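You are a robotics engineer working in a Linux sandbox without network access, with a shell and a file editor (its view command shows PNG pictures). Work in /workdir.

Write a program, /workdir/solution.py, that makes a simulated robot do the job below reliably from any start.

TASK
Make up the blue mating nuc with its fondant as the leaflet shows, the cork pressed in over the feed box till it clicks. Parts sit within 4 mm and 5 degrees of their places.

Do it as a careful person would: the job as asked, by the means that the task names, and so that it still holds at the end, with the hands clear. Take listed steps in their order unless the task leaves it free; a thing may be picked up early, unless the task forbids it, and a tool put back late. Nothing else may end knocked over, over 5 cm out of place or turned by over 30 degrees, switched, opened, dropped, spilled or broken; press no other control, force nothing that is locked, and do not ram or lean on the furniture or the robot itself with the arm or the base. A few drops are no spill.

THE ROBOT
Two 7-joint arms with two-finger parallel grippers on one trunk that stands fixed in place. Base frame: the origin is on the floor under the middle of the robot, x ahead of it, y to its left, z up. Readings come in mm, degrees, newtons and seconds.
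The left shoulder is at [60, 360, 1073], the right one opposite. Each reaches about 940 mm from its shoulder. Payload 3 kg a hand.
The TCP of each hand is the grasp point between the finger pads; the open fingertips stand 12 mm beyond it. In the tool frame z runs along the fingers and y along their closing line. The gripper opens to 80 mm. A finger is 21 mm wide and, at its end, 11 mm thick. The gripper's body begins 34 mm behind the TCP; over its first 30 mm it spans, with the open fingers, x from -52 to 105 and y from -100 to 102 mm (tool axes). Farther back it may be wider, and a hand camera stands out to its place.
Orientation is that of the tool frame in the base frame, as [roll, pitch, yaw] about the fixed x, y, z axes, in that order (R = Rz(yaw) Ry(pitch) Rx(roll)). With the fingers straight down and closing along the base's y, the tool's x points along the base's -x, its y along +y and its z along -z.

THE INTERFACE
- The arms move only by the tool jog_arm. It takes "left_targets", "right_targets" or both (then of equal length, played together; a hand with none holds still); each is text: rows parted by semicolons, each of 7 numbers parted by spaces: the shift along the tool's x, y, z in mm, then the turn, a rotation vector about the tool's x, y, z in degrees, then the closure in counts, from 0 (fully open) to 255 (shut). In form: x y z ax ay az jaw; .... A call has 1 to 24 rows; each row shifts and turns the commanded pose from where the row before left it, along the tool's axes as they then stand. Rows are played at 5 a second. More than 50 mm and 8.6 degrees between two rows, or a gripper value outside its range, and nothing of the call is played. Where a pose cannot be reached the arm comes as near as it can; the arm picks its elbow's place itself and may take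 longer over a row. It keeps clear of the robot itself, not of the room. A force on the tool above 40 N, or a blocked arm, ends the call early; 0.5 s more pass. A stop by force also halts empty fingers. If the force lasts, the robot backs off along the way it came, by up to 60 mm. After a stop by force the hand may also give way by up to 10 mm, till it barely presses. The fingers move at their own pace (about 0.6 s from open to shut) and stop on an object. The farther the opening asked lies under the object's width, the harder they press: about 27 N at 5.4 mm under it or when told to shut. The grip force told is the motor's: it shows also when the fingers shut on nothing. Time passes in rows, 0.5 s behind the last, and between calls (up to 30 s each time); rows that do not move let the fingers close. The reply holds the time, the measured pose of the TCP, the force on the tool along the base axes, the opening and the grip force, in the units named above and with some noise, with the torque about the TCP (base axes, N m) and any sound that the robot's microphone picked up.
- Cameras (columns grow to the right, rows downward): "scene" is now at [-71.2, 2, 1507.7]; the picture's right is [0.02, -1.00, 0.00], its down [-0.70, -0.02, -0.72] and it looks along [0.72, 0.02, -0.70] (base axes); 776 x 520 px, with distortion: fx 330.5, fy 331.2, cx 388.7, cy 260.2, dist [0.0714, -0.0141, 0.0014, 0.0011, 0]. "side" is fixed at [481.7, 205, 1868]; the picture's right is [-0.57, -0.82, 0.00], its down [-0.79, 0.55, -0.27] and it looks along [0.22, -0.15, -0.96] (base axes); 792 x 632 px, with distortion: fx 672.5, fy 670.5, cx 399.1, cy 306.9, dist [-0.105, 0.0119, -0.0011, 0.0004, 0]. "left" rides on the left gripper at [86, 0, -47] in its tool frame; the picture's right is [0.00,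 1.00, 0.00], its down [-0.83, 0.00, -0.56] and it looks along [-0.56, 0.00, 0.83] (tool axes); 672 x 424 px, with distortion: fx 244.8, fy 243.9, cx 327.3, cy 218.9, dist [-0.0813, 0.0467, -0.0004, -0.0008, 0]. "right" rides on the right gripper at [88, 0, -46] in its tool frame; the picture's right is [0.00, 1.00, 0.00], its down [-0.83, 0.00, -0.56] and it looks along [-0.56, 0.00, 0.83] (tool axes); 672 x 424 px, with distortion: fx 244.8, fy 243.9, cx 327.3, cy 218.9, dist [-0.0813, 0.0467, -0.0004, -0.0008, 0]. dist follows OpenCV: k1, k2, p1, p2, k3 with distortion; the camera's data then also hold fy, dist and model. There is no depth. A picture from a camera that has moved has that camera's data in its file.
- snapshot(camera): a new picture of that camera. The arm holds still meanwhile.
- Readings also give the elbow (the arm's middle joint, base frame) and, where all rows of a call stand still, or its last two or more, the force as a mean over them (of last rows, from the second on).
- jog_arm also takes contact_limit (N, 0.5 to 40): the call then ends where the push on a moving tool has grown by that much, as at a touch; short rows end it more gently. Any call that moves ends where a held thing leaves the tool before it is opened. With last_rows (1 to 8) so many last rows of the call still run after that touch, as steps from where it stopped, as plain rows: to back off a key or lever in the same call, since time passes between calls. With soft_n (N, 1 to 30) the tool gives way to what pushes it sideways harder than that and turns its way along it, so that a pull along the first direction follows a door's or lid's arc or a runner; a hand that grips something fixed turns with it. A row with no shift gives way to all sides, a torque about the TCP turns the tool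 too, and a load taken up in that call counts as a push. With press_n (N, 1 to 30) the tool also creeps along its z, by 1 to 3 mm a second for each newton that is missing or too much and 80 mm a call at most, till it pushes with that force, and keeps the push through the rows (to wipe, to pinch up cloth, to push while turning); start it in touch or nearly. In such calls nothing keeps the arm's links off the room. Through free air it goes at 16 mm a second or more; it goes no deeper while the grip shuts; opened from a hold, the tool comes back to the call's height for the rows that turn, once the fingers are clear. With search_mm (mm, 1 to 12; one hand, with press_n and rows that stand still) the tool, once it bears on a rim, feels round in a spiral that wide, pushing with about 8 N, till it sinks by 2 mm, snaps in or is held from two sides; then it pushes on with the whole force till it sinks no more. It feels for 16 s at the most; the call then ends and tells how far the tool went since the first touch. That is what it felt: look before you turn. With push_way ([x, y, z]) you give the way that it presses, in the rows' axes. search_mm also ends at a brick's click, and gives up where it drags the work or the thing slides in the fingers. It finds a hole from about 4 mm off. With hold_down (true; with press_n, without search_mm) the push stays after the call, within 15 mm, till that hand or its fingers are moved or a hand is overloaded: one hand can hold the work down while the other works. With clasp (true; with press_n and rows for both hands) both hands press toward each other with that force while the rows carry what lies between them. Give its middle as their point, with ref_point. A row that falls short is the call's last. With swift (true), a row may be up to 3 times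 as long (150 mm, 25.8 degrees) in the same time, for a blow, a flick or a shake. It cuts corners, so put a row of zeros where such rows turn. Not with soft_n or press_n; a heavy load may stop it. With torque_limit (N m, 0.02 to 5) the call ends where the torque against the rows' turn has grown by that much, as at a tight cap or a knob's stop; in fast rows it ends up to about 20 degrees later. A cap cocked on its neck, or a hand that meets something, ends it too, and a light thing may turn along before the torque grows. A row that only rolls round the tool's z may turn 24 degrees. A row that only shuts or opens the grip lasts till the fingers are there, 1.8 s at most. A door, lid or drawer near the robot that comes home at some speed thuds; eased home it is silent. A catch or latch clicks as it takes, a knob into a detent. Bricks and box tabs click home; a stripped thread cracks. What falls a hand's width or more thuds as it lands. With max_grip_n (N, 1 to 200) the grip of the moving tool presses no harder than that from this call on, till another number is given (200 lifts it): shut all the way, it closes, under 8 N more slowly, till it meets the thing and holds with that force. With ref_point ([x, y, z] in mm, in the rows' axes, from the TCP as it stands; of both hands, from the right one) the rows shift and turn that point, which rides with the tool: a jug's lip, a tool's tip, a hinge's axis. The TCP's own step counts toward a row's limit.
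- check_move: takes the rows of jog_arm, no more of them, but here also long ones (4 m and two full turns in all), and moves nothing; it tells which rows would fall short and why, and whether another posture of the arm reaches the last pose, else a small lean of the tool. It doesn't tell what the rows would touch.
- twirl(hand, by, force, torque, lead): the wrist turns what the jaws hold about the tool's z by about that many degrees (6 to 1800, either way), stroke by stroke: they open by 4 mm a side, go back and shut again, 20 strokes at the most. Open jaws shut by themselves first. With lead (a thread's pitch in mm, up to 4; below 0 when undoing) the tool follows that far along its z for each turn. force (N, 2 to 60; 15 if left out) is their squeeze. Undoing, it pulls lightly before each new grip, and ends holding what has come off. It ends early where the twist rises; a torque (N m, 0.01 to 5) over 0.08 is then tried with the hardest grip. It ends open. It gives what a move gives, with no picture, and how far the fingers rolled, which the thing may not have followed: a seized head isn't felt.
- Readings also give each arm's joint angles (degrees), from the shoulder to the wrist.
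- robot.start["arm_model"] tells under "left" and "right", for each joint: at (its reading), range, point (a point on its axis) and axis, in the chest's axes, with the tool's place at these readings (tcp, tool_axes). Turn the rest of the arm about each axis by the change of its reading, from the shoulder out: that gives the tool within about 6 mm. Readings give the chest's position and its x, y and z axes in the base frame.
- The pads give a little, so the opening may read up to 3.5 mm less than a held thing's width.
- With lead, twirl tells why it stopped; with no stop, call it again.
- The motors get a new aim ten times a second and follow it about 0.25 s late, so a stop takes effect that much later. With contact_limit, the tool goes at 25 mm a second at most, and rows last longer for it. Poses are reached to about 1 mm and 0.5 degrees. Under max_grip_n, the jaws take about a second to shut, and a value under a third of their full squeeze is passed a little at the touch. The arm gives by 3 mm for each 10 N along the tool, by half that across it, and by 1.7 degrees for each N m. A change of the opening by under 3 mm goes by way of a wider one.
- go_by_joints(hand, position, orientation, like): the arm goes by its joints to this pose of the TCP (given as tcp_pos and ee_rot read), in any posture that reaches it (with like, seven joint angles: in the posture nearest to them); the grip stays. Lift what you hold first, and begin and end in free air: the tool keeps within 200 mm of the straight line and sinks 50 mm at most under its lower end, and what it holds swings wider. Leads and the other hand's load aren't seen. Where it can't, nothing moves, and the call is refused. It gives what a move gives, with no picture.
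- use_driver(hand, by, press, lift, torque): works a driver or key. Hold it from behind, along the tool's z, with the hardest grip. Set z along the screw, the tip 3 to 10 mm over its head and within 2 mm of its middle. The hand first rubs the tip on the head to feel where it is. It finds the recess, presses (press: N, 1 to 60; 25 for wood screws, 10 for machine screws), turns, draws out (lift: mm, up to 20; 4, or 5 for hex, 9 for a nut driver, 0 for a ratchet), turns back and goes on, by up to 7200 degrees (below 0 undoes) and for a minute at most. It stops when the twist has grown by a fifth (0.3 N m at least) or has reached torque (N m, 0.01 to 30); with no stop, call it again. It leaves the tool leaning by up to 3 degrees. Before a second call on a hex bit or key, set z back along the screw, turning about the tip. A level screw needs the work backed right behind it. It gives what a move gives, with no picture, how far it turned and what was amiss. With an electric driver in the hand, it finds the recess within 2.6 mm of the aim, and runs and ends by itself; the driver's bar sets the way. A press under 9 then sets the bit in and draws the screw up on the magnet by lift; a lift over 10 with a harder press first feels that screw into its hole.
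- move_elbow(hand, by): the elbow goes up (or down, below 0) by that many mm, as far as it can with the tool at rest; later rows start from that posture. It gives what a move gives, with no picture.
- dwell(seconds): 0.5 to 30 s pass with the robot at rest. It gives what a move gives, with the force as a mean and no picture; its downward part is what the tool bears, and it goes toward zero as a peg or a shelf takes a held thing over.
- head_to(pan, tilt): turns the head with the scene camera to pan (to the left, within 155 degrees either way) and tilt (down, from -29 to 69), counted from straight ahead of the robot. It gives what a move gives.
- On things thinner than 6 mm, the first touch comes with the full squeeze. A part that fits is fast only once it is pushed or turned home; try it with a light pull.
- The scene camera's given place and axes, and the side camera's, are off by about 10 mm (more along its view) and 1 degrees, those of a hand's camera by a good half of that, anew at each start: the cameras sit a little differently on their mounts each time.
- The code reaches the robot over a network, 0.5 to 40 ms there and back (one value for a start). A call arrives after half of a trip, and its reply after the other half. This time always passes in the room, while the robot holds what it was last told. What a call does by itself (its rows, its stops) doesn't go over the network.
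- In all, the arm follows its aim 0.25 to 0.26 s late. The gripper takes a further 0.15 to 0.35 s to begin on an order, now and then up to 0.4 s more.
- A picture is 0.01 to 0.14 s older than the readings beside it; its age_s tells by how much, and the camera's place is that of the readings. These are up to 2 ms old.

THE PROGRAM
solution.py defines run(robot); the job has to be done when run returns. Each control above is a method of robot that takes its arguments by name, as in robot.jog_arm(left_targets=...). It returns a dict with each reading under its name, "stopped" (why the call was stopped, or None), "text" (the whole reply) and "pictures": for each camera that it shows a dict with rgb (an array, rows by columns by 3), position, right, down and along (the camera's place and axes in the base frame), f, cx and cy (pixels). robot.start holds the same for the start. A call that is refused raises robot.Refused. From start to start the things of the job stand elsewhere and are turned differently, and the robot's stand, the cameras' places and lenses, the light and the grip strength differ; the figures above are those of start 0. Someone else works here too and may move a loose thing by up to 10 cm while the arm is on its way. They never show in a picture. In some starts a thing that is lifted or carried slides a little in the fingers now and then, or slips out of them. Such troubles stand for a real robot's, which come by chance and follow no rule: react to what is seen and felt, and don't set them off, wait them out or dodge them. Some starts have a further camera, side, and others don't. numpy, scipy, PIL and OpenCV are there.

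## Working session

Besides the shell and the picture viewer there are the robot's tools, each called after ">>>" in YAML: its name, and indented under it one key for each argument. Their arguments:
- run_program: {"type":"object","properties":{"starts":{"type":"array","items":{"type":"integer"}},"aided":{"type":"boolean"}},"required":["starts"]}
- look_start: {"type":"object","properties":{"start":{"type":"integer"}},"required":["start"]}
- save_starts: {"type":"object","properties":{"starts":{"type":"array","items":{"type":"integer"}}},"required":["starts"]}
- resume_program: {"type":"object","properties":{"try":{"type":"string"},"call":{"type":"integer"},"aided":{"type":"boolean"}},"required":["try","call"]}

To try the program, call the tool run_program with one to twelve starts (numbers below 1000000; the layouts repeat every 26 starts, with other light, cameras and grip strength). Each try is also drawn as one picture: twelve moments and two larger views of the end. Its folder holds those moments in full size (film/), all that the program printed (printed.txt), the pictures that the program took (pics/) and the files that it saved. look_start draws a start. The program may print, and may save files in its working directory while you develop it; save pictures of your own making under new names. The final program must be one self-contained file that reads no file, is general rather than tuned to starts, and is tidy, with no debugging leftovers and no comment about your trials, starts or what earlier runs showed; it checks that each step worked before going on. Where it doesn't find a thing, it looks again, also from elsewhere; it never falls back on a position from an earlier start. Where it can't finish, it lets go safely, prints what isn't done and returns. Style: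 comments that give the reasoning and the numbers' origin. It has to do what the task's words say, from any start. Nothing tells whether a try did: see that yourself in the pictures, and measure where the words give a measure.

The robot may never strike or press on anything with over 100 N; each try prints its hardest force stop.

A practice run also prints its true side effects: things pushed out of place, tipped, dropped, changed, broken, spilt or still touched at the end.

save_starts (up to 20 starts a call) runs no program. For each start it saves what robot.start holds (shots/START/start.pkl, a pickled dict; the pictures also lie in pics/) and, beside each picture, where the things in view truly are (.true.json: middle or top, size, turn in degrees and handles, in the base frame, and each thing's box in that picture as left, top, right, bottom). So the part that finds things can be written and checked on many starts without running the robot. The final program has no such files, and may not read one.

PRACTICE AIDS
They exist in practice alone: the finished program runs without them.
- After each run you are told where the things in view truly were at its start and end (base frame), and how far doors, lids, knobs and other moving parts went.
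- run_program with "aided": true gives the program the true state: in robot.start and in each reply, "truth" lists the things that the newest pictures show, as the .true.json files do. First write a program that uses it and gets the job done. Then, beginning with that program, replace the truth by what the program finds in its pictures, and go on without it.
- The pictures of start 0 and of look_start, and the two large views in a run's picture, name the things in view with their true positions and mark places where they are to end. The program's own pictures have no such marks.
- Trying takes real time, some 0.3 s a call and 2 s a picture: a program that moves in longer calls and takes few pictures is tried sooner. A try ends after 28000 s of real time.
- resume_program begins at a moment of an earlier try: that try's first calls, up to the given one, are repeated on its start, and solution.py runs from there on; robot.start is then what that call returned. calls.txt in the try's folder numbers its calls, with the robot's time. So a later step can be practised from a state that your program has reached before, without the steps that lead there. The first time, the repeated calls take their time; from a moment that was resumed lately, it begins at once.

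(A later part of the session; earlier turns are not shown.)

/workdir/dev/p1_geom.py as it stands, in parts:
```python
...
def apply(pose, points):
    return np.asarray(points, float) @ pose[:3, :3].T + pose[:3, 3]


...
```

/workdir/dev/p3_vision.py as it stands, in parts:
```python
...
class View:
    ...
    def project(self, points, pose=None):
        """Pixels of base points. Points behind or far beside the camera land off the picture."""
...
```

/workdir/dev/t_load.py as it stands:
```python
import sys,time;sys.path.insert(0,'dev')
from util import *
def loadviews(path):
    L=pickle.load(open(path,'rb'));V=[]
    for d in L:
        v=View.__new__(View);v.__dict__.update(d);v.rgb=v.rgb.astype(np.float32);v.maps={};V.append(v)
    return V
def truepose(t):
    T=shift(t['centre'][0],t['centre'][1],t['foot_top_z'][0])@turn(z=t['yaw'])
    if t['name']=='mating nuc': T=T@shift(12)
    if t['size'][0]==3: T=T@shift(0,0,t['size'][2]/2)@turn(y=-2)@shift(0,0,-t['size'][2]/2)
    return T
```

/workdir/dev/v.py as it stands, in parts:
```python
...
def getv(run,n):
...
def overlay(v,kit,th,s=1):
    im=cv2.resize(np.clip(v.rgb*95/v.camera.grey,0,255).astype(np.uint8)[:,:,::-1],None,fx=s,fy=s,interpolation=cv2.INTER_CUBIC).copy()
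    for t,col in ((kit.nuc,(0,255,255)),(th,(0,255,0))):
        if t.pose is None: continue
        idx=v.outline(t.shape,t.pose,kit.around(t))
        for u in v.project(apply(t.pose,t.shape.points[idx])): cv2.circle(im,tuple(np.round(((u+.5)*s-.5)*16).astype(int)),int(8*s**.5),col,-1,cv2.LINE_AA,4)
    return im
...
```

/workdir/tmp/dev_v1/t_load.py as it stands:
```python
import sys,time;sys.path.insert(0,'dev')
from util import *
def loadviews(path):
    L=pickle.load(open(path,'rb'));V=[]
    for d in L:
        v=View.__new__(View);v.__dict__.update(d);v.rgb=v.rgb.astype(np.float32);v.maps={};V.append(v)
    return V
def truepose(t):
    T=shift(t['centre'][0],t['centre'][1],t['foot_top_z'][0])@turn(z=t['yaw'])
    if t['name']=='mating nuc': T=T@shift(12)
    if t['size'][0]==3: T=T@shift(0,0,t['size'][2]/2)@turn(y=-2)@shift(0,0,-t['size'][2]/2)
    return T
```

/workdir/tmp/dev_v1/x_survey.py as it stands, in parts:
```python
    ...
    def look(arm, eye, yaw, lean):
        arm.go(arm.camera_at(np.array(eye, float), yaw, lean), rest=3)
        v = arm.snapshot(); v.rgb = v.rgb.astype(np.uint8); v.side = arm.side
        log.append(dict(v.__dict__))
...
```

>>> run_program:
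  starts: [58,74,76,56]

```text
start 58: the program ran to its end; ended at 223 s after 114 calls; force stops 0; side effects: none; picture: runs/013_start58/film.png
truly, at the start (base frame, mm): mating nuc middle [632.0, -59.0, 800.0], turned -91.0 degrees; comb frame middle [621.0, 301.0, 811.0], turned -81.0 degrees; comb frame middle [629.0, 257.0, 811.0], turned -81.0 degrees; comb frame middle [636.0, 212.0, 811.0], turned -81.0 degrees; comb frame middle [643.0, 168.0, 811.0], turned -81.0 degrees; entrance gate middle [805.0, -34.0, 801.0], turned -87.0 degrees; queen excluder middle [807.0, -89.0, 799.0], turned -87.0 degrees; vent screen middle [810.0, -145.0, 780.0], turned -87.0 degrees; feed box middle [658.0, -256.0, 790.0], turned -76.0 degrees; fondant block middle [557.0, -288.0, 783.0], turned 89.0 degrees; fondant block middle [709.0, -356.0, 783.0], turned -147.0 degrees; inner cover middle [851.0, -429.0, 750.0], turned 90.0 degrees; nuc roof middle [889.0, 169.0, 769.0], turned 81.0 degrees; cork middle [623.0, -491.0, 750.0], turned 117.0 degrees; frame stand middle [632.0, 235.0, 796.0], turned -81.0 degrees
truly, at the end (base frame, mm): mating nuc middle [633.0, -59.0, 800.0], turned -91.0 degrees; comb frame middle [609.0, 309.0, 811.0], turned -89.0 degrees; comb frame middle [610.0, 265.0, 811.0], turned -89.0 degrees; comb frame middle [610.0, 220.0, 811.0], turned -89.0 degrees; comb frame middle [611.0, 175.0, 811.0], turned -89.0 degrees; entrance gate middle [805.0, -34.0, 801.0], turned -87.0 degrees; queen excluder middle [807.0, -89.0, 799.0], turned -87.0 degrees; vent screen middle [810.0, -145.0, 780.0], turned -87.0 degrees; feed box middle [658.0, -256.0, 790.0], turned -76.0 degrees; fondant block middle [557.0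, -288.0, 783.0], turned 89.0 degrees; fondant block middle [709.0, -356.0, 783.0], turned -147.0 degrees; inner cover middle [632.0, -70.0, 870.0], turned -91.0 degrees; nuc roof middle [632.0, -72.0, 880.0], turned 89.0 degrees; cork middle [631.0, -140.0, 869.0], turned -23.0 degrees; comb honey pack middle [655.0, 620.0, 749.0], turned -85.0 degrees

start 74: the program ran to its end; ended at 93 s after 33 calls; force stops 0; side effects: nuc cover is still touched; picture: runs/013_start74/film.png
truly, at the start (base frame, mm): mating nuc middle [639.0, 161.0, 800.0], turned -97.0 degrees; comb frame middle [673.0, 514.0, 811.0], turned -88.0 degrees; comb frame middle [674.0, 469.0, 811.0], turned -88.0 degrees; comb frame middle [675.0, 424.0, 811.0], turned -88.0 degrees; comb frame middle [677.0, 379.0, 811.0], turned -88.0 degrees; entrance gate middle [811.0, 160.0, 801.0], turned -94.0 degrees; queen excluder middle [807.0, 105.0, 799.0], turned -94.0 degrees; vent screen middle [804.0, 50.0, 780.0], turned -94.0 degrees; feed box middle [634.0, -72.0, 790.0], turned -95.0 degrees; fondant block middle [704.0, -302.0, 783.0], turned 12.0 degrees; fondant block middle [594.0, -155.0, 783.0], turned -96.0 degrees; inner cover middle [845.0, -149.0, 750.0], turned 98.0 degrees; nuc roof middle [949.0, 472.0, 769.0], turned 107.0 degrees; cork middle [609.0, -240.0, 750.0], turned 51.0 degrees; frame stand middle [675.0, 446.0, 796.0], turned -88.0 degrees; slotted block middle [807.0, 103.0, 753.0], turned -94.0 degrees
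truly, at the end (base frame, mm): mating nuc middle [639.0, 161.0, 800.0], turned -97.0 degrees; comb frame middle [673.0, 514.0, 811.0], turned -88.0 degrees; comb frame middle [674.0, 469.0, 811.0], turned -88.0 degrees; comb frame middle [675.0, 424.0, 811.0], turned -88.0 degrees; comb frame middle [677.0, 379.0, 811.0], turned -88.0 degrees; entrance gate middle [811.0, 160.0, 801.0], turned -94.0 degrees; queen excluder middle [807.0, 105.0, 799.0], turned -94.0 degrees; vent screen middle [804.0, 50.0, 780.0], turned -94.0 degrees; feed box middle [634.0, -72.0, 790.0], turned -95.0 degrees; fondant block middle [704.0, -302.0, 783.0], turned 12.0 degrees; fondant block middle [594.0, -155.0, 783.0], turned -96.0 degrees; inner cover middle [649.0, 236.0, 882.0], turned -97.0 degrees; nuc roof middle [949.0, 472.0, 769.0], turned 107.0 degrees; cork middle [609.0, -240.0, 750.0], turned 51.0 degrees; slotted block middle [807.0, 103.0, 753.0], turned -94.0 degrees; frame stand middle [675.0, 446.0, 796.0], turned -88.0 degrees
CRASH Trouble('the nuc is not where it was')

start 76: the program ran to its end; ended at 315 s after 186 calls; force stops 0; side effects: none; picture: runs/013_start76/film.png
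truly, at the start (base frame, mm): mating nuc middle [625.0, 152.0, 800.0], turned -91.0 degrees; comb frame middle [634.0, 500.0, 811.0], turned -79.0 degrees; comb frame middle [642.0, 455.0, 811.0], turned -79.0 degrees; comb frame middle [651.0, 411.0, 811.0], turned -79.0 degrees; comb frame middle [660.0, 367.0, 811.0], turned -79.0 degrees; entrance gate middle [801.0, 144.0, 801.0], turned -93.0 degrees; queen excluder middle [798.0, 89.0, 799.0], turned -93.0 degrees; vent screen middle [795.0, 34.0, 780.0], turned -93.0 degrees; feed box middle [654.0, -56.0, 790.0], turned -81.0 degrees; fondant block middle [592.0, -172.0, 783.0], turned 40.0 degrees; fondant block middle [684.0, -154.0, 783.0], turned 18.0 degrees; inner cover middle [840.0, -176.0, 750.0], turned 71.0 degrees; nuc roof middle [868.0, 328.0, 769.0], turned -87.0 degrees; cork middle [670.0, -226.0, 750.0], turned -2.0 degrees; frame stand middle [647.0, 433.0, 796.0], turned -79.0 degrees
truly, at the end (base frame, mm): mating nuc middle [625.0, 152.0, 800.0], turned -91.0 degrees; comb frame middle [634.0, 500.0, 811.0], turned -79.0 degrees; comb frame middle [642.0, 455.0, 811.0], turned -79.0 degrees; comb frame middle [651.0, 411.0, 811.0], turned -79.0 degrees; comb frame middle [660.0, 367.0, 811.0], turned -79.0 degrees; entrance gate middle [801.0, 144.0, 801.0], turned -93.0 degrees; queen excluder middle [798.0, 89.0, 799.0], turned -93.0 degrees; vent screen middle [795.0, 34.0, 780.0], turned -93.0 degrees; feed box middle [654.0, -56.0, 790.0], turned -81.0 degrees; fondant block middle [592.0, -172.0, 783.0], turned 40.0 degrees; fondant block middle [684.0, -154.0, 783.0], turned 18.0 degrees; inner cover middle [624.0, 142.0, 870.0], turned -91.0 degrees; nuc roof middle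 [625.0, 140.0, 880.0], turned -90.0 degrees; cork middle [623.0, 72.0, 869.0], turned -126.0 degrees; frame stand middle [647.0, 433.0, 796.0], turned -79.0 degrees

start 56: the program ran to its end; ended at 255 s after 113 calls; force stops 0; side effects: none; picture: runs/013_start56/film.png
truly, at the start (base frame, mm): mating nuc middle [636.0, 104.0, 800.0], turned -87.0 degrees; comb frame middle [634.0, 461.0, 811.0], turned -82.0 degrees; comb frame middle [640.0, 416.0, 811.0], turned -82.0 degrees; comb frame middle [646.0, 372.0, 811.0], turned -82.0 degrees; comb frame middle [652.0, 327.0, 811.0], turned -82.0 degrees; entrance gate middle [813.0, 153.0, 801.0], turned -83.0 degrees; queen excluder middle [819.0, 98.0, 799.0], turned -83.0 degrees; vent screen middle [826.0, 43.0, 780.0], turned -83.0 degrees; feed box middle [693.0, -112.0, 790.0], turned 81.0 degrees; fondant block middle [644.0, -288.0, 783.0], turned -85.0 degrees; fondant block middle [730.0, -208.0, 783.0], turned -39.0 degrees; inner cover middle [902.0, -148.0, 750.0], turned 92.0 degrees; nuc roof middle [875.0, 364.0, 769.0], turned -97.0 degrees; cork middle [752.0, -308.0, 750.0], turned -99.0 degrees; frame stand middle [643.0, 394.0, 796.0], turned -82.0 degrees; slotted block middle [820.0, 96.0, 753.0], turned -83.0 degrees
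truly, at the end (base frame, mm): mating nuc middle [636.0, 104.0, 800.0], turned -87.0 degrees; comb frame middle [634.0, 461.0, 811.0], turned -82.0 degrees; comb frame middle [640.0, 416.0, 811.0], turned -82.0 degrees; comb frame middle [646.0, 372.0, 811.0], turned -82.0 degrees; comb frame middle [652.0, 327.0, 811.0], turned -82.0 degrees; entrance gate middle [813.0, 153.0, 801.0], turned -83.0 degrees; queen excluder middle [819.0, 98.0, 799.0], turned -83.0 degrees; vent screen middle [826.0, 43.0, 780.0], turned -83.0 degrees; feed box middle [696.0, -112.0, 790.0], turned 81.0 degrees; fondant block middle [644.0, -288.0, 783.0], turned -85.0 degrees; fondant block middle [730.0, -208.0, 783.0], turned -39.0 degrees; inner cover middle [902.0, -148.0, 750.0], turned 92.0 degrees; nuc roof middle [875.0, 364.0, 769.0], turned -97.0 degrees; cork middle [752.0, -308.0, 750.0], turned -99.0 degrees; frame stand middle [643.0, 394.0, 796.0], turned -82.0 degrees; slotted block middle [820.0, 96.0, 753.0], turned -83.0 degrees
CRASH Trouble('it would not go on its seat')
```

```bash
cd /workdir; grep -v "found\|\[v" runs/013_start58/log.txt | cut -c1-220
```

```text
nuc [626.6 -76.6 740.   -0.   -0.  -91.1] 0.6
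cal [632.3 -71.  740.   -0.   -0.  -90.8] [array([-1.4, -0.4,  4.9,  0.4, -0.2, -0.3]), array([ 3.6,  4.5, -3.4,  0.3, -0.7, -0.1])] 0.8693693693693694
STEP inner cover t 41.9
 plan right [ 784.6 -427.4  759.     0.     0.   -89.9] open 26 price 0.8
  see inner cover [-1.5 -0.5 -0.1] 1.0
  see inner cover [ 0.4 -0.2 -0.1] 0.87
  settle 4 [ 0.2  0.1 -0.1] [0.2 0.2 0.3]
 grip 9.8 28.0 [0.2, 0.0, -0.1]
 held [-0.2  0.2  0.6  0.  -0.1  0.2] 0.94
 held [-0.2  0.2  0.6  0.  -0.1  0.2] 0.89
  see nuc [1.1 1.1 0.2] 0.78
  STOP right row 3 (right hand): the force on the tool changed by as muc [698.  -69.  879.5] goal [697.6 -69.2 877.8] [-0.9, -0.9, 1.0]
  down 0.0 [-2.2  0.1 -0. ] [-0.9, -0.9, 1.0] 9.8
  fits [95 50 39 32 28]
 placed [-3.   0.2  0.1 -0.2 -0.   0.1] 0.95
STEP cork t 100.0
 plan right [ 623.1 -489.9  759.     0.     0.    95. ] open 50 price 0.0
  see cork [-0.1 -1.2  0. ] 0.85
  see cork [-0.7 -0.   0. ] 0.44
 grip 33.0 27.6 [0.1, -0.5, -0.5]
 held [-1.6  0.1  0.5 -0.4  4.   0. ] 0.61
 held [-2.7  1.1 21.5 -0.5 13.6  0. ] 0.21
  see inner cover [0.2 0.3 0.2] 0.89
  down 0.7 [1.5 0.8 1.1] [-0.1, 0.2, 2.0] 33.0
  HEARD 134.7 ['heard: snap'] snap
  STOP right row 11 (right hand): the force on the tool changed by as mu [ 631.4 -136.5  891. ] goal [ 631.4 -136.4  890.3] [-0.4, -0.7, 0.1]
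  press -1.2 [-0.4, -0.7, 0.1]
  press -1.2 [2.2, -0.1, 3.2]
  press -1.2 [1.1, -1.1, 5.2]
  press -1.3 [-3.7, -1.9, 10.2]
  press -1.3 [-3.9, -1.6, 9.6]
  press -1.3 [-2.1, -2.1, 12.5]
  press -1.3 [-6.0, -1.5, 15.3]
  press -1.3 [-6.1, -0.7, 18.5]
  press -1.3 [-7.9, -1.7, 20.5]
  press -1.4 [-8.6, -2.6, 25.5]
  press -1.4 [-11.5, -6.2, 29.0]
  press -1.4 [-11.9, -5.3, 33.4]
  fits [56 50 34 32 18]
 placed [ 0.2  0.1 -0.5 -0.1  0.1  0. ] 0.56
STEP roof t 149.5
 draw left [ 837.6  181.8  787.6   -0.    15.  -192.9] 80 1.25
  STOP left row 14 (left hand): the force on the tool changed by as muc [835.2 183.  790.2] goal [837.6 181.8 781.6] [0.7, -0.2, 0.5]
 drawn [-78.3  18.7   2.6] [4.5, -0.6, 9.5]
 plan left [825.3 182.9 793.    5.    0.  -99.7] open 36 price 4.2
  see roof [-0.1 -0.5 -0.1] 0.99
  see roof [-1.  -0.2 -0. ] 0.85
  settle 3 [ 0.   0.1 -0.6] [0.1 0.1 0. ]
 grip 20.6 28.1 [1.0, -0.5, 1.3]
 held [ 0.9  0.1  0.7  0.6 -0.2  0.1] 0.98
 held [ 0.9  0.1  0.7  0.6 -0.2  0.1] 0.93
  see nuc [-0.8  0.5 -0.1] 0.72
  STOP left row 5 (left hand): the force on the tool changed by as much [631.6 -72.7 905.2] goal [633.9 -73.8 909.3] [-0.1, -0.4, -2.1]
  down 0.0 [0.3 0.2 0.5] [-0.1, -0.4, -2.1] 19.7
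  fits [94 54 48 27 12]
 placed [ 0.1  0.4 -0.   0.  -0.  -0.4] 0.95
```

```bash
cd /workdir; grep -v "found\|\[v" runs/013_start56/log.txt | cut -c1-200; echo ----; grep -v "found" runs/013_start74/log.txt | cut -c1-200
```

```text
nuc [632.6  94.5 740.    0.    0.  -86.6] 0.59
cal [636.2  92.  740.    0.    0.  -86.9] [array([ 2.4, -0.7,  8.7,  0.7,  0.4,  0.4]), array([ 6.2,  8.3,  3.2, -0.2, -0.1, -0.1])] 0.8402515723270441
corner [571.9 -34.6 860. ]
  settle 5 [-0.3 -0.3  0.5] [-0.2 -0.1  0.1]
  STOP right row 12 (right hand): the force on the tool changed by as mu [ 538.9 -126.8  788.3] goal [ 538.3 -126.1  782.8] [-0.3, 0.5, 0.0]
PROBE 180 (38, 90) hit [ 38.1 -90.  -71.9]
PROBE 180 (44, 90) free [ 44.1 -89.7 -77.3]
  STOP right row 9 (right hand): the force on the tool changed by as muc [530.9 -96.8 802.6] goal [531.6 -97.1 781.8] [-1.8, 0.0, -0.4]
PROBE 180 (44, 60) hit [ 44.7 -60.1 -56.9]
  settle 3 [ 0.3  0.5 -0. ] [-0.   0.4 -0. ]
PROBE 180 (52, 60) free [ 52.  -60.2 -76.8]
  settle 3 [-0.2  0.3 -0.5] [-0.   0.5 -0. ]
PROBE 180 (52, 30) free [ 52.4 -31.  -76.9]
  settle 5 [ 0.5 -0.7  0.3] [-0.   0.4 -0. ]
PROBE 180 (66, 30) free [ 66.3 -30.7 -78. ]
  STOP right row 7 (right hand): the force on the tool changed by as muc [483.1 -29.5 811.7] goal [482.1 -29.5 783.2] [0.6, 0.5, -0.3]
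PROBE 180 (88, -10) hit [ 88.1   9.7 -48.9]
  STOP right row 4 (right hand): the force on the tool changed by as muc [ 557.1 -125.2  825.9] goal [ 557.5 -124.4  782.7] [-0.3, 0.4, -1.0]
PROBE 180 (20, 90) hit [ 19.7 -89.7 -33.9]
  STOP right row 9 (right hand): the force on the tool changed by as muc [ 538.7 -124.5  803.9] goal [ 539.  -126.1  784.3] [0.2, -0.2, 0.0]
PROBE 0 (38, 90) hit [-38.2  87.9 -56.1]
  STOP right row 5 (right hand): the force on the tool changed by as muc [537.9 -98.4 821.7] goal [538.  -97.6 782.6] [0.0, 0.3, 0.9]
PROBE 0 (38, 60) hit [-37.3  61.7 -38.6]
  STOP right row 7 (right hand): the force on the tool changed by as muc [529.3 -65.6 814.1] goal [529.3 -66.  782.4] [-1.8, -0.4, 0.8]
PROBE 0 (44, 30) hit [-44.2  29.  -45.7]
PROBE 0 (57, -10) free [-56.9  -8.8 -75.8]
PROBE 0 (63, -10) free [-61.9 -11.3 -76.4]
  STOP right row 6 (right hand): the force on the tool changed by as muc [527.3 -27.6 814.9] goal [526.4 -27.  783. ] [-0.7, -0.9, 0.0]
PROBE 0 (45, -10) hit [-44.1  -9.6 -45.2]
STEP inner cover t 182.4
TROUBLE inner cover no hand gets at the inner cover
TROUBLE inner cover no hand gets at the inner cover
TROUBLE inner cover no hand gets at the inner cover
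TROUBLE inner cover no hand gets at the inner cover
Traceback (most recent call last):
  File "solution.py", line 1448, in guarded
    f()
    ~^^
  File "solution.py", line 1418, in run
    self.accomplish(step)
    ~~~~~~~~~~~~~~~^^^^^^
  File "solution.py", line 1398, in accomplish
    raise Trouble("it would not go on its seat")
<run_path>.Trouble: it would not go on its seat

----
nuc [636.6 151.7 740.   -0.   -0.  -96.9] 0.87
cal [637.2 149.  740.   -0.   -0.  -97.2] [array([ 1.2,  1.6, -0.2,  0.3,  0. ,  0.3]), array([-9.2,  3.1, -2.1,  0.2, -1.3,  0.1])] 0.8701298701298701
   [v1]
STEP inner cover t 42.8
 plan right [ 774.  -153.8  758.8    5.   -10.   -83.4] open 26 price 9.2
   [v2]
  see inner cover [-1.7 -4.3 -0.1] 0.81
   [v3]
  see inner cover [-6.4 -5.9  0.1] 0.66
 grip 9.4 44.1 [-0.5, 0.4, 0.8]
 held [ 3.5 -0.  11.8 -1.5 -2.1  0.2] 0.36
 held [-9.1 -0.1  9.8  0.9 -0.9  0.3] 0.31
  see nuc [ 0.4 -0.6  0. ] 0.04
   [v4]
TROUBLE inner cover the nuc is not where it was
Traceback (most recent call last):
  File "solution.py", line 1448, in guarded
    f()
    ~^^
  File "solution.py", line 1418, in run
    self.accomplish(step)
    ~~~~~~~~~~~~~~~^^^^^^
  File "solution.py", line 1388, in accomplish
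    if self.attempt(step):
       ~~~~~~~~~~~~^^^^^^
  File "solution.py", line 1378, in attempt
    self.insert(plan, step)
    ~~~~~~~~~~~^^^^^^^^^^^^
  File "solution.py", line 1336, in insert
    raise Trouble(f"the {step.host.name} is not where it was")
<run_path>.Trouble: the nuc is not where it was
```

View /workdir/runs/013_start58/film.png

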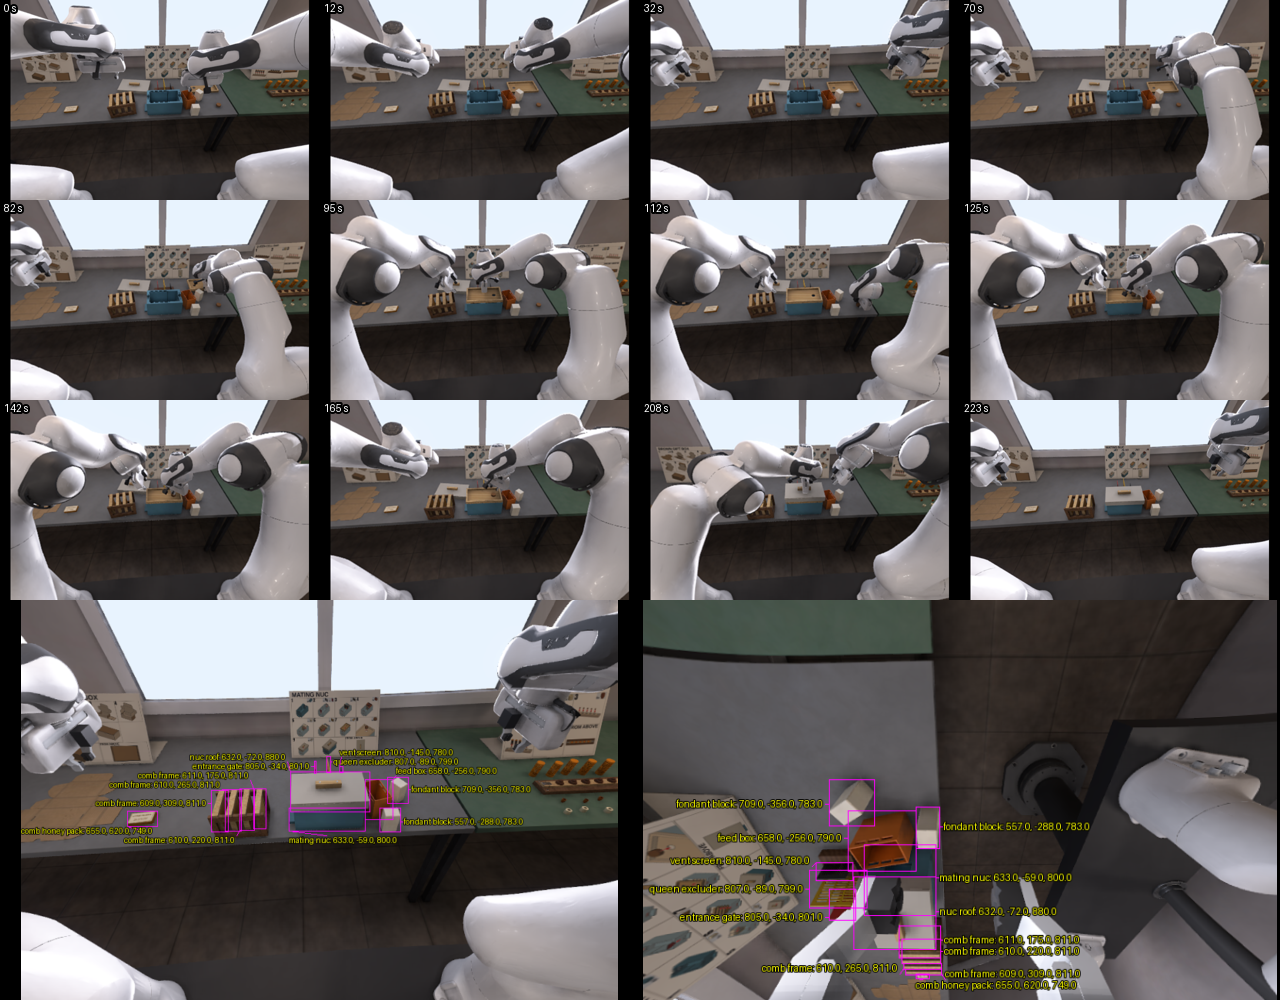

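```bash
cd /workdir; grep -n "found comb\|found frame\|drawn\|STEP" runs/013_start58/log.txt | cut -c1-120; echo ---; grep -v "found\|\[v" runs/013_start76/log.txt | cut -c1-200; ls runs/013_start74; tail -12 runs/013_start58/calls.txt | cut -c1-150
```

```text
6:  found comb frame [628.1 258.   99.3] 1.0
7:  found comb frame [621.  302.3  99.3] 0.98
8:  found comb frame [635.4 213.   99.2] 0.94
9:  found comb frame [642.8 169.7  99. ] 0.79
10:  found frame stand [631.8 235.7  99.5] 0.66
20:STEP inner cover t 41.9
37:STEP cork t 100.0
66:STEP roof t 149.5
69: drawn [-78.3  18.7   2.6] [4.5, -0.6, 9.5]
72:  found comb frame [608.7 265.7  90.7] 1.0
73:  found comb frame [627.1 310.1  90.6] 0.82
74:  found comb frame [609.8 219.8  91.3] 0.85
75:  found comb frame [610.7 177.1  90.3] 0.62
76:  found frame stand [609.3 243.9  91. ] 0.62
---
nuc [619.2 136.3 740.   -0.   -0.  -91. ] 0.63
cal [624.8 140.3 740.   -0.   -0.  -90.8] [array([-1.4, -4.6,  5.2, -0.1, -0.5, -0.2]), array([-0.1,  3.5, -2.2,  0.5, -0. , -0. ])] 0.8923076923076924
STEP inner cover t 42.1
 relay [ 850. -250.  740.    0.    0.   90.]
 plan right [ 799.3 -284.4  759.     0.    -5.   -19.6] open 26 price 6.7
  see inner cover [-1.4 -0.8  0. ] 0.87
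  see inner cover [-2.2  4.3 -0. ] 0.1
TROUBLE inner cover the inner cover is not where it was
 plan right [ 828.7 -119.4  758.8    5.    10.   160.9] open 26 price 11.7
  see inner cover [-1.7 -0.5  0. ] 0.98
  see inner cover [-0.6  0.1  0.1] 0.77
 grip 9.6 25.7 [-1.1, -0.3, 1.5]
 held [0.1 0.4 1.  0.6 0.2 0.1] 0.94
 held [0.1 0.4 1.  0.6 0.2 0.1] 0.89
  see nuc [ 0.5  0.3 -0.2] 0.82
  down 0.0 [-0.1  0.1 -1.1] [0.2, 0.3, 1.3] 9.6
  fits [83 51 36 35 31]
 placed [-0.5  0.  -0.5 -0.1  0.  -0. ] 0.84
STEP cork t 121.4
 plan right [ 670.6 -226.4  758.6   -0.   -15.   105. ] open 50 price 2.7
  see cork [-0.6 -2.5  0. ] 0.8
  see cork [ 0.1 -0.1  0. ] 0.62
TROUBLE cork the fondant block is not where it was
 plan right [ 670.1 -226.3  758.6   -0.   -15.   105. ] open 50 price 2.8
  see cork [ 0.  -2.3  0. ] 0.82
  see cork [-0.2 -0.7  0. ] 0.6
 grip 33.1 26.0 [0.0, 0.2, -0.5]
 held [-2.9  0.1  1.6 -0.6  0.7  0. ] 0.68
 held [-4.6  0.3  2.9 -0.3 -0.5  0. ] 0.63
  see inner cover [ 0.6 -0.3  0.2] 0.78
  settle 3 [ 0.   0.4 -0.1] [-0.3 -0.1 -0.2]
  STOP right row 6 (right hand): the force on the tool changed by as muc [617.6  73.1 883.8] goal [616.   73.6 881.7] [0.6, 0.0, 0.1]
 held [-1.   0.2  0.8  0.4 -0.7 -0.1] 0.65
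 held [-1.   0.2  0.8  0.4 -0.7 -0.1] 0.6
  see inner cover [-0.1  0.   0.1] 0.75
  STOP right row 5 (right hand): the force on the tool changed by as muc [616.7  73.1 883.9] goal [616.3  72.7 880. ] [0.6, -0.7, 1.0]
 held [-0.4 -0.   0.4 -0.1 -0.2  0. ] 0.71
 held [-0.4 -0.   0.4 -0.1 -0.2  0. ] 0.66
  see inner cover [ 0.1 -0.  -0. ] 0.75
  STOP right row 6 (right hand): the force on the tool changed by as muc [616.5  72.2 883.9] goal [616.6  72.4 881.2] [0.4, -0.9, 1.3]
 held [ 0.4  0.1 -0.4  0.1  0.5 -0. ] 0.71
 held [ 0.4  0.1 -0.4  0.1  0.5 -0. ] 0.66
  see inner cover [-0.2  0.1 -0. ] 0.75
  settle 5 [-0.4 -0.2  0.2] [ 0.1  0.  -0. ]
  STOP right row 6 (right hand): the force on the tool changed by as muc [617.1  73.4 883.8] goal [617.2  73.1 880.6] [0.5, -0.4, 0.1]
 held [ 0.1  0.  -0.1  0.1  0.  -0. ] 0.7
 held [ 0.1  0.  -0.1  0.1  0.  -0. ] 0.65
  see inner cover [ 0. -0.  0.] 0.75
  STOP right row 6 (right hand): the force on the tool changed by as muc [617.9  72.7 883.9] goal [618.   72.5 880.3] [0.0, -0.1, 0.5]
 held [ 0.2 -0.  -0.1 -0.2  0.1  0. ] 0.63
 held [ 0.2 -0.  -0.1 -0.2  0.1  0. ] 0.58
  see inner cover [ 0. -0. -0.] 0.77
  settle 3 [0.4 0.1 0.3] [0.3 0.1 0. ]
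  STOP right row 6 (right hand): the force on the tool changed by as muc [615.7  73.2 883.9] goal [616.1  72.6 881. ] [-0.5, -0.6, 0.4]
 held [ 0.6  0.2 -0.5 -1.1  0.1  0. ] 0.65
 held [ 0.6  0.2 -0.5 -1.1  0.1  0. ] 0.6
  see inner cover [-0. -0. -0.] 0.78
  settle 5 [ 0.5  0.1 -0.2] [-0.3  0.   0.2]
  STOP right row 5 (right hand): the force on the tool changed by as muc [617.5  72.2 883.6] goal [616.7  71.5 882.1] [0.3, 0.8, 0.7]
 held [ 0.7  0.1 -0.6 -1.2 -0.1  0.1] 0.69
 held [ 0.7  0.1 -0.6 -1.2 -0.1  0.1] 0.64
  see inner cover [ 0. -0. -0.] 0.78
  down 3.3 [-1.7  0.4  3.5] [0.1, 0.1, 1.0] 32.9
  HEARD 230.1 ['heard: snap'] snap
  STOP right row 10 (right hand): the force on the tool changed by as mu [624.   70.9 891. ] goal [624.   71.4 887.5] [-0.5, -0.8, 1.2]
  press -0.5 [-0.5, -0.8, 1.2]
  press -0.5 [0.4, -0.1, 2.1]
  press -0.5 [-1.9, -1.0, 6.2]
  press -0.6 [-2.6, -1.6, 8.1]
  press -0.6 [-3.6, -2.0, 11.6]
  press -0.6 [-5.2, -3.4, 13.9]
  press -0.6 [-4.4, -3.4, 16.8]
  press -0.6 [-7.4, -4.4, 18.8]
  press -0.6 [-8.7, -5.1, 23.0]
  press -0.6 [-9.4, -5.9, 23.8]
  press -0.7 [-11.0, -6.9, 28.9]
  press -0.7 [-10.9, -7.0, 30.7]
  press -0.7 [-12.5, -7.8, 31.7]
  press -0.7 [-11.6, -8.9, 33.8]
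  fits [86 64 38 35 13]
 placed [-0.9 -0.3 -0.8 -0.2  0.1  0. ] 0.86
STEP roof t 247.4
 plan left [865.9 329.4 793.    5.    0.  -86.7] open 36 price 7.7
  see roof [-1.6 -1.1 -0.1] 1.0
  see roof [1.3 0.2 0.1] 0.6
 grip 20.3 25.9 [1.2, -0.7, 2.2]
  STOP left row 7 (left hand): the held thing left the tool [819.5 291.2 978.6] goal [624.6 141.3 954. ] [-1.3, -2.3, 1.9]
TROUBLE roof the part slipped out
 plan left [868.1 326.  793.    5.    0.  -84.6] open 36 price 8.1
  see roof [-1.4 -0.1 -0.1] 1.0
  see roof [ 0.1 -0.1  0. ] 1.0
 grip 20.2 26.1 [0.9, -0.7, 2.0]
 held [ 0.2  0.1 -0.3  0.4 -0.2  0.1] 1.01
 held [ 0.2  0.1 -0.3  0.4 -0.2  0.1] 0.96
  see nuc [ 0.8  0.8 -0.4] 0.8
  STOP left row 6 (left hand): the force on the tool changed by as much [625.2 141.  903.8] goal [622.1 138.7 903.7] [-0.6, -0.7, -1.8]
  down 0.0 [0.1 0.7 0.1] [-0.6, -0.7, -1.8] 19.7
  fits [95 49 44 29 15]
 placed [ 0.   0.3 -0.1 -0.   0.1  0.1] 0.96
calls.txt
film
film.png
log.txt
pics
printed.txt
solution.py
v001_stock.pkl
v002_take.pkl
v003_take.pkl
v004_hold.pkl
103 206.3 s snapshot
104 206.3 s snapshot
105 208.5 s jog_arm
106 210.2 s jog_arm
107 211.9 s jog_arm
108 213.5 s jog_arm
109 214.8 s jog_arm
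110 216.3 s jog_arm
111 216.3 s snapshot
112 216.3 s snapshot
113 220.8 s jog_arm
114 223.3 s jog_arm
```

```bash
cd /workdir; export OMP_NUM_THREADS=1; cat dev/v.py; python3 dev/v.py runs/013_start74 2 3 4
```

```text
# usage: v.py run_dir n [n...]  -> tmp/a.png with overlays
exec(open('dev/t_load.py').read())
for f in ['p1_geom','p2_parts','p3_vision','p4_robot','p5_find','p6_plan']: exec(open(f'dev/{f}.py').read())
def getv(run,n):
    D,P,k,*B=pickle.load(open((glob.glob(f'runs/{run}*/v{int(n):03d}_*.pkl')+glob.glob(f'runs/{run}*/v{int(n):02d}_*.pkl'))[0],'rb'));V=[]
    for d in D:
        v=View.__new__(View);v.__dict__.update(d);v.rgb=v.rgb.astype(np.float32);c=Camera();c.__dict__.update(d['camera']);v.camera=c;V.append(v)
    kit=Kit()
    for t,p in zip(kit.things,P): t.pose=p
    if B:
        for t,b in zip(kit.things,B[0]): t.base=None if b is None else kit.things[b]
    return V,kit,kit.things[k]
def overlay(v,kit,th,s=1):
    im=cv2.resize(np.clip(v.rgb*95/v.camera.grey,0,255).astype(np.uint8)[:,:,::-1],None,fx=s,fy=s,interpolation=cv2.INTER_CUBIC).copy()
    for t,col in ((kit.nuc,(0,255,255)),(th,(0,255,0))):
        if t.pose is None: continue
        idx=v.outline(t.shape,t.pose,kit.around(t))
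        for u in v.project(apply(t.pose,t.shape.points[idx])): cv2.circle(im,tuple(np.round(((u+.5)*s-.5)*16).astype(int)),int(8*s**.5),col,-1,cv2.LINE_AA,4)
    return im
if __name__=='__main__':
    ims=[]
    for n in sys.argv[2:]:
        V,kit,th=getv(sys.argv[1],n); ims+=[overlay(v,kit,th) for v in V]
    if len(ims)%2: ims.append(ims[0]*0)
    cv2.imwrite('tmp/a.png',np.vstack([np.hstack(ims[i:i+2]) for i in range(0,len(ims),2)]))Traceback (most recent call last):
  File "/workdir/dev/v.py", line 23, in <module>
    V,kit,th=getv(sys.argv[1],n); ims+=[overlay(v,kit,th) for v in V]
             ~~~~^^^^^^^^^^^^^^^
  File "/workdir/dev/v.py", line 5, in getv
    D,P,k,*B=pickle.load(open((glob.glob(f'runs/{run}*/v{int(n):03d}_*.pkl')+glob.glob(f'runs/{run}*/v{int(n):02d}_*.pkl'))[0],'rb'));V=[]
                              ~~~~~~~~~~~~~~~~~~~~~~~~~~~~~~~~~~~~~~~~~~~~~~~~~~~~~~~~~~~~~~~~~~~~~~~~~~~~~~~~~~~~~~~~~~~~~^^^
IndexError: list index out of range
```

```bash
cd /workdir; export OMP_NUM_THREADS=1; python3 dev/v.py 013_start74 2 3 4; grep found runs/013_start74/log.txt
```

```text
  found nuc [637.9 150.8 -96. ] 0.47
  found roof [950.9 471.4 106.5] 0.77
  found inner cover [ 840.8 -147.6   97.1] 0.62
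  found comb frame [674.8 515.5  91. ] 1.0
  found comb frame [675.7 470.5  91.1] 0.94
  found comb frame [676.9 425.1  91. ] 0.88
  found comb frame [677.6 380.   91. ] 0.71
  found frame stand [676.4 448.3  91.2] 0.77
  found feed box [635.  -68.9  84.6] 0.68
  found queen excluder [809.1  97.2  85.8] 0.6
  found slotted block [805.5 104.2  86. ] 0.69
  found entrance gate [814.3 156.   93.4] 0.66
  found vent screen [798.4  59.4  85.8] 0.63
  found fondant block [ 704.6 -300.3   10.5] 0.74
  found fondant block [ 595.3 -151.9   81.6] 0.72
  found cork [ 606.  -235.9   10. ] 0.51
```

View /workdir/tmp/a.png

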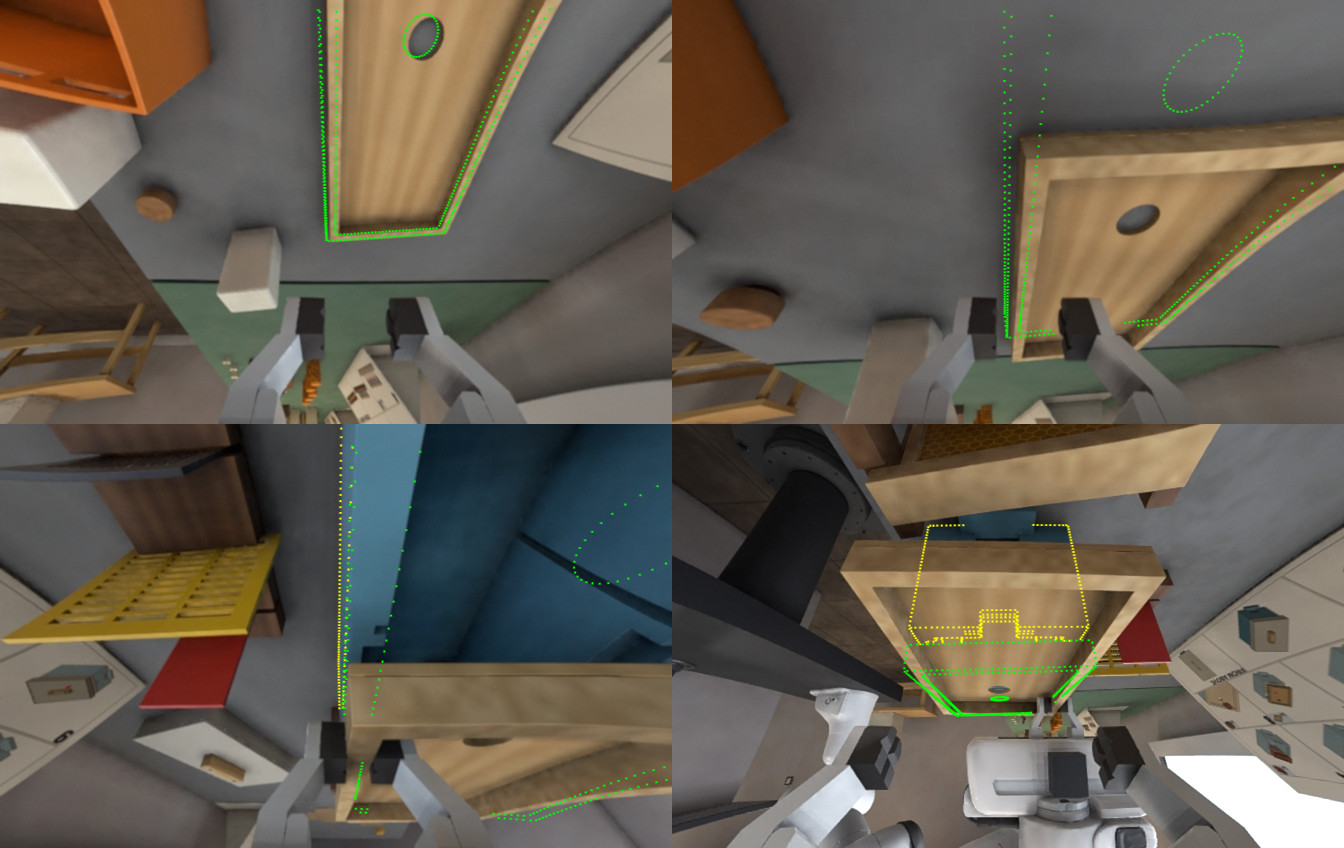

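```bash
cd /workdir; export OMP_NUM_THREADS=1
grep -n "cork\|\[v" runs/013_start76/log.txt | sed -n 1,40p | tr '\n' ';' | cut -c1-1200
cat > tmp/c.py <<'E'
exec(open('dev/v.py').read().split("if __name__")[0])
def crop(v,kit,th,s=5,w=60,dots=True):
    c=v.project(apply(th.pose,th.shape.middle)).astype(int)
    im=overlay(v,kit,th,s) if dots else cv2.resize(np.clip(v.rgb*95/v.camera.grey,0,255).astype(np.uint8)[:,:,::-1],None,fx=s,fy=s,interpolation=cv2.INTER_CUBIC)
    im=cv2.copyMakeBorder(im,w*s,w*s,w*s,w*s,0)
    return im[c[1]*s:(c[1]+2*w)*s,c[0]*s:(c[0]+2*w)*s]
if __name__=='__main__':
    ims=[]
    for a in sys.argv[1:]:
        r,n=a.split(':');V,kit,th=getv(r,n); ims+=[crop(v,kit,th,3,70) for v in V]
    while len(ims)%3: ims.append(ims[0]*0)
    cv2.imwrite('tmp/a.png',np.vstack([np.hstack(ims[i:i+3]) for i in range(0,len(ims),3)]))
E
ls runs/013_start76 | tr '\n' ' '
```

```text
18:  found cork [ 669.5 -223.6    0. ] 0.94;19:   [v1];23:   [v2];25:   [v3];43:  found cork [ 669.8 -223.4    0. ] 0.98;44:   [v4];46:   [v5];48:   [v6];54:   [v7];58:   [v8];59:STEP cork t 121.4;61:   [v9];62:  see cork [-0.6 -2.5  0. ] 0.8;63:   [v10];64:  see cork [ 0.1 -0.1  0. ] 0.62;65:TROUBLE cork the fondant block is not where it was;80:  found cork [ 669.3 -223.3    0. ] 0.9;81:   [v11];83:   [v12];84:  see cork [ 0.  -2.3  0. ] 0.82;85:   [v13];86:  see cork [-0.2 -0.7  0. ] 0.6;91:   [v14];97:   [v15];102:   [v16];107:   [v17];113:   [v18];118:   [v19];124:   [v20];130:   [v21];150:   [v22];153:   [v23];155:   [v24];174:   [v25];176:   [v26];178:   [v27];184:   [v28];189:   [v29];
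calls.txt film film.png log.txt pics printed.txt solution.py v001_stock.pkl v002_take.pkl v003_take.pkl v004_stock.pkl v005_take.pkl v006_take.pkl v007_hold.pkl v008_done.pkl v009_take.pkl v010_take.pkl v011_stock.pkl v012_take.pkl v013_take.pkl v014_hold.pkl v015_hold.pkl v016_hold.pkl v017_hold.pkl v018_hold.pkl v019_hold.pkl v020_hold.pkl v021_hold.pkl v022_done.pkl v023_take.pkl v024_take.pkl v025_stock.pkl v026_take.pkl v027_take.pkl v028_hold.pkl v029_done.pkl 
```

```bash
cd /workdir; export OMP_NUM_THREADS=1; python3 tmp/c.py 013_start76:12 013_start76:13 013_start76:14 013_start76:22
```

```text
(no output)
```

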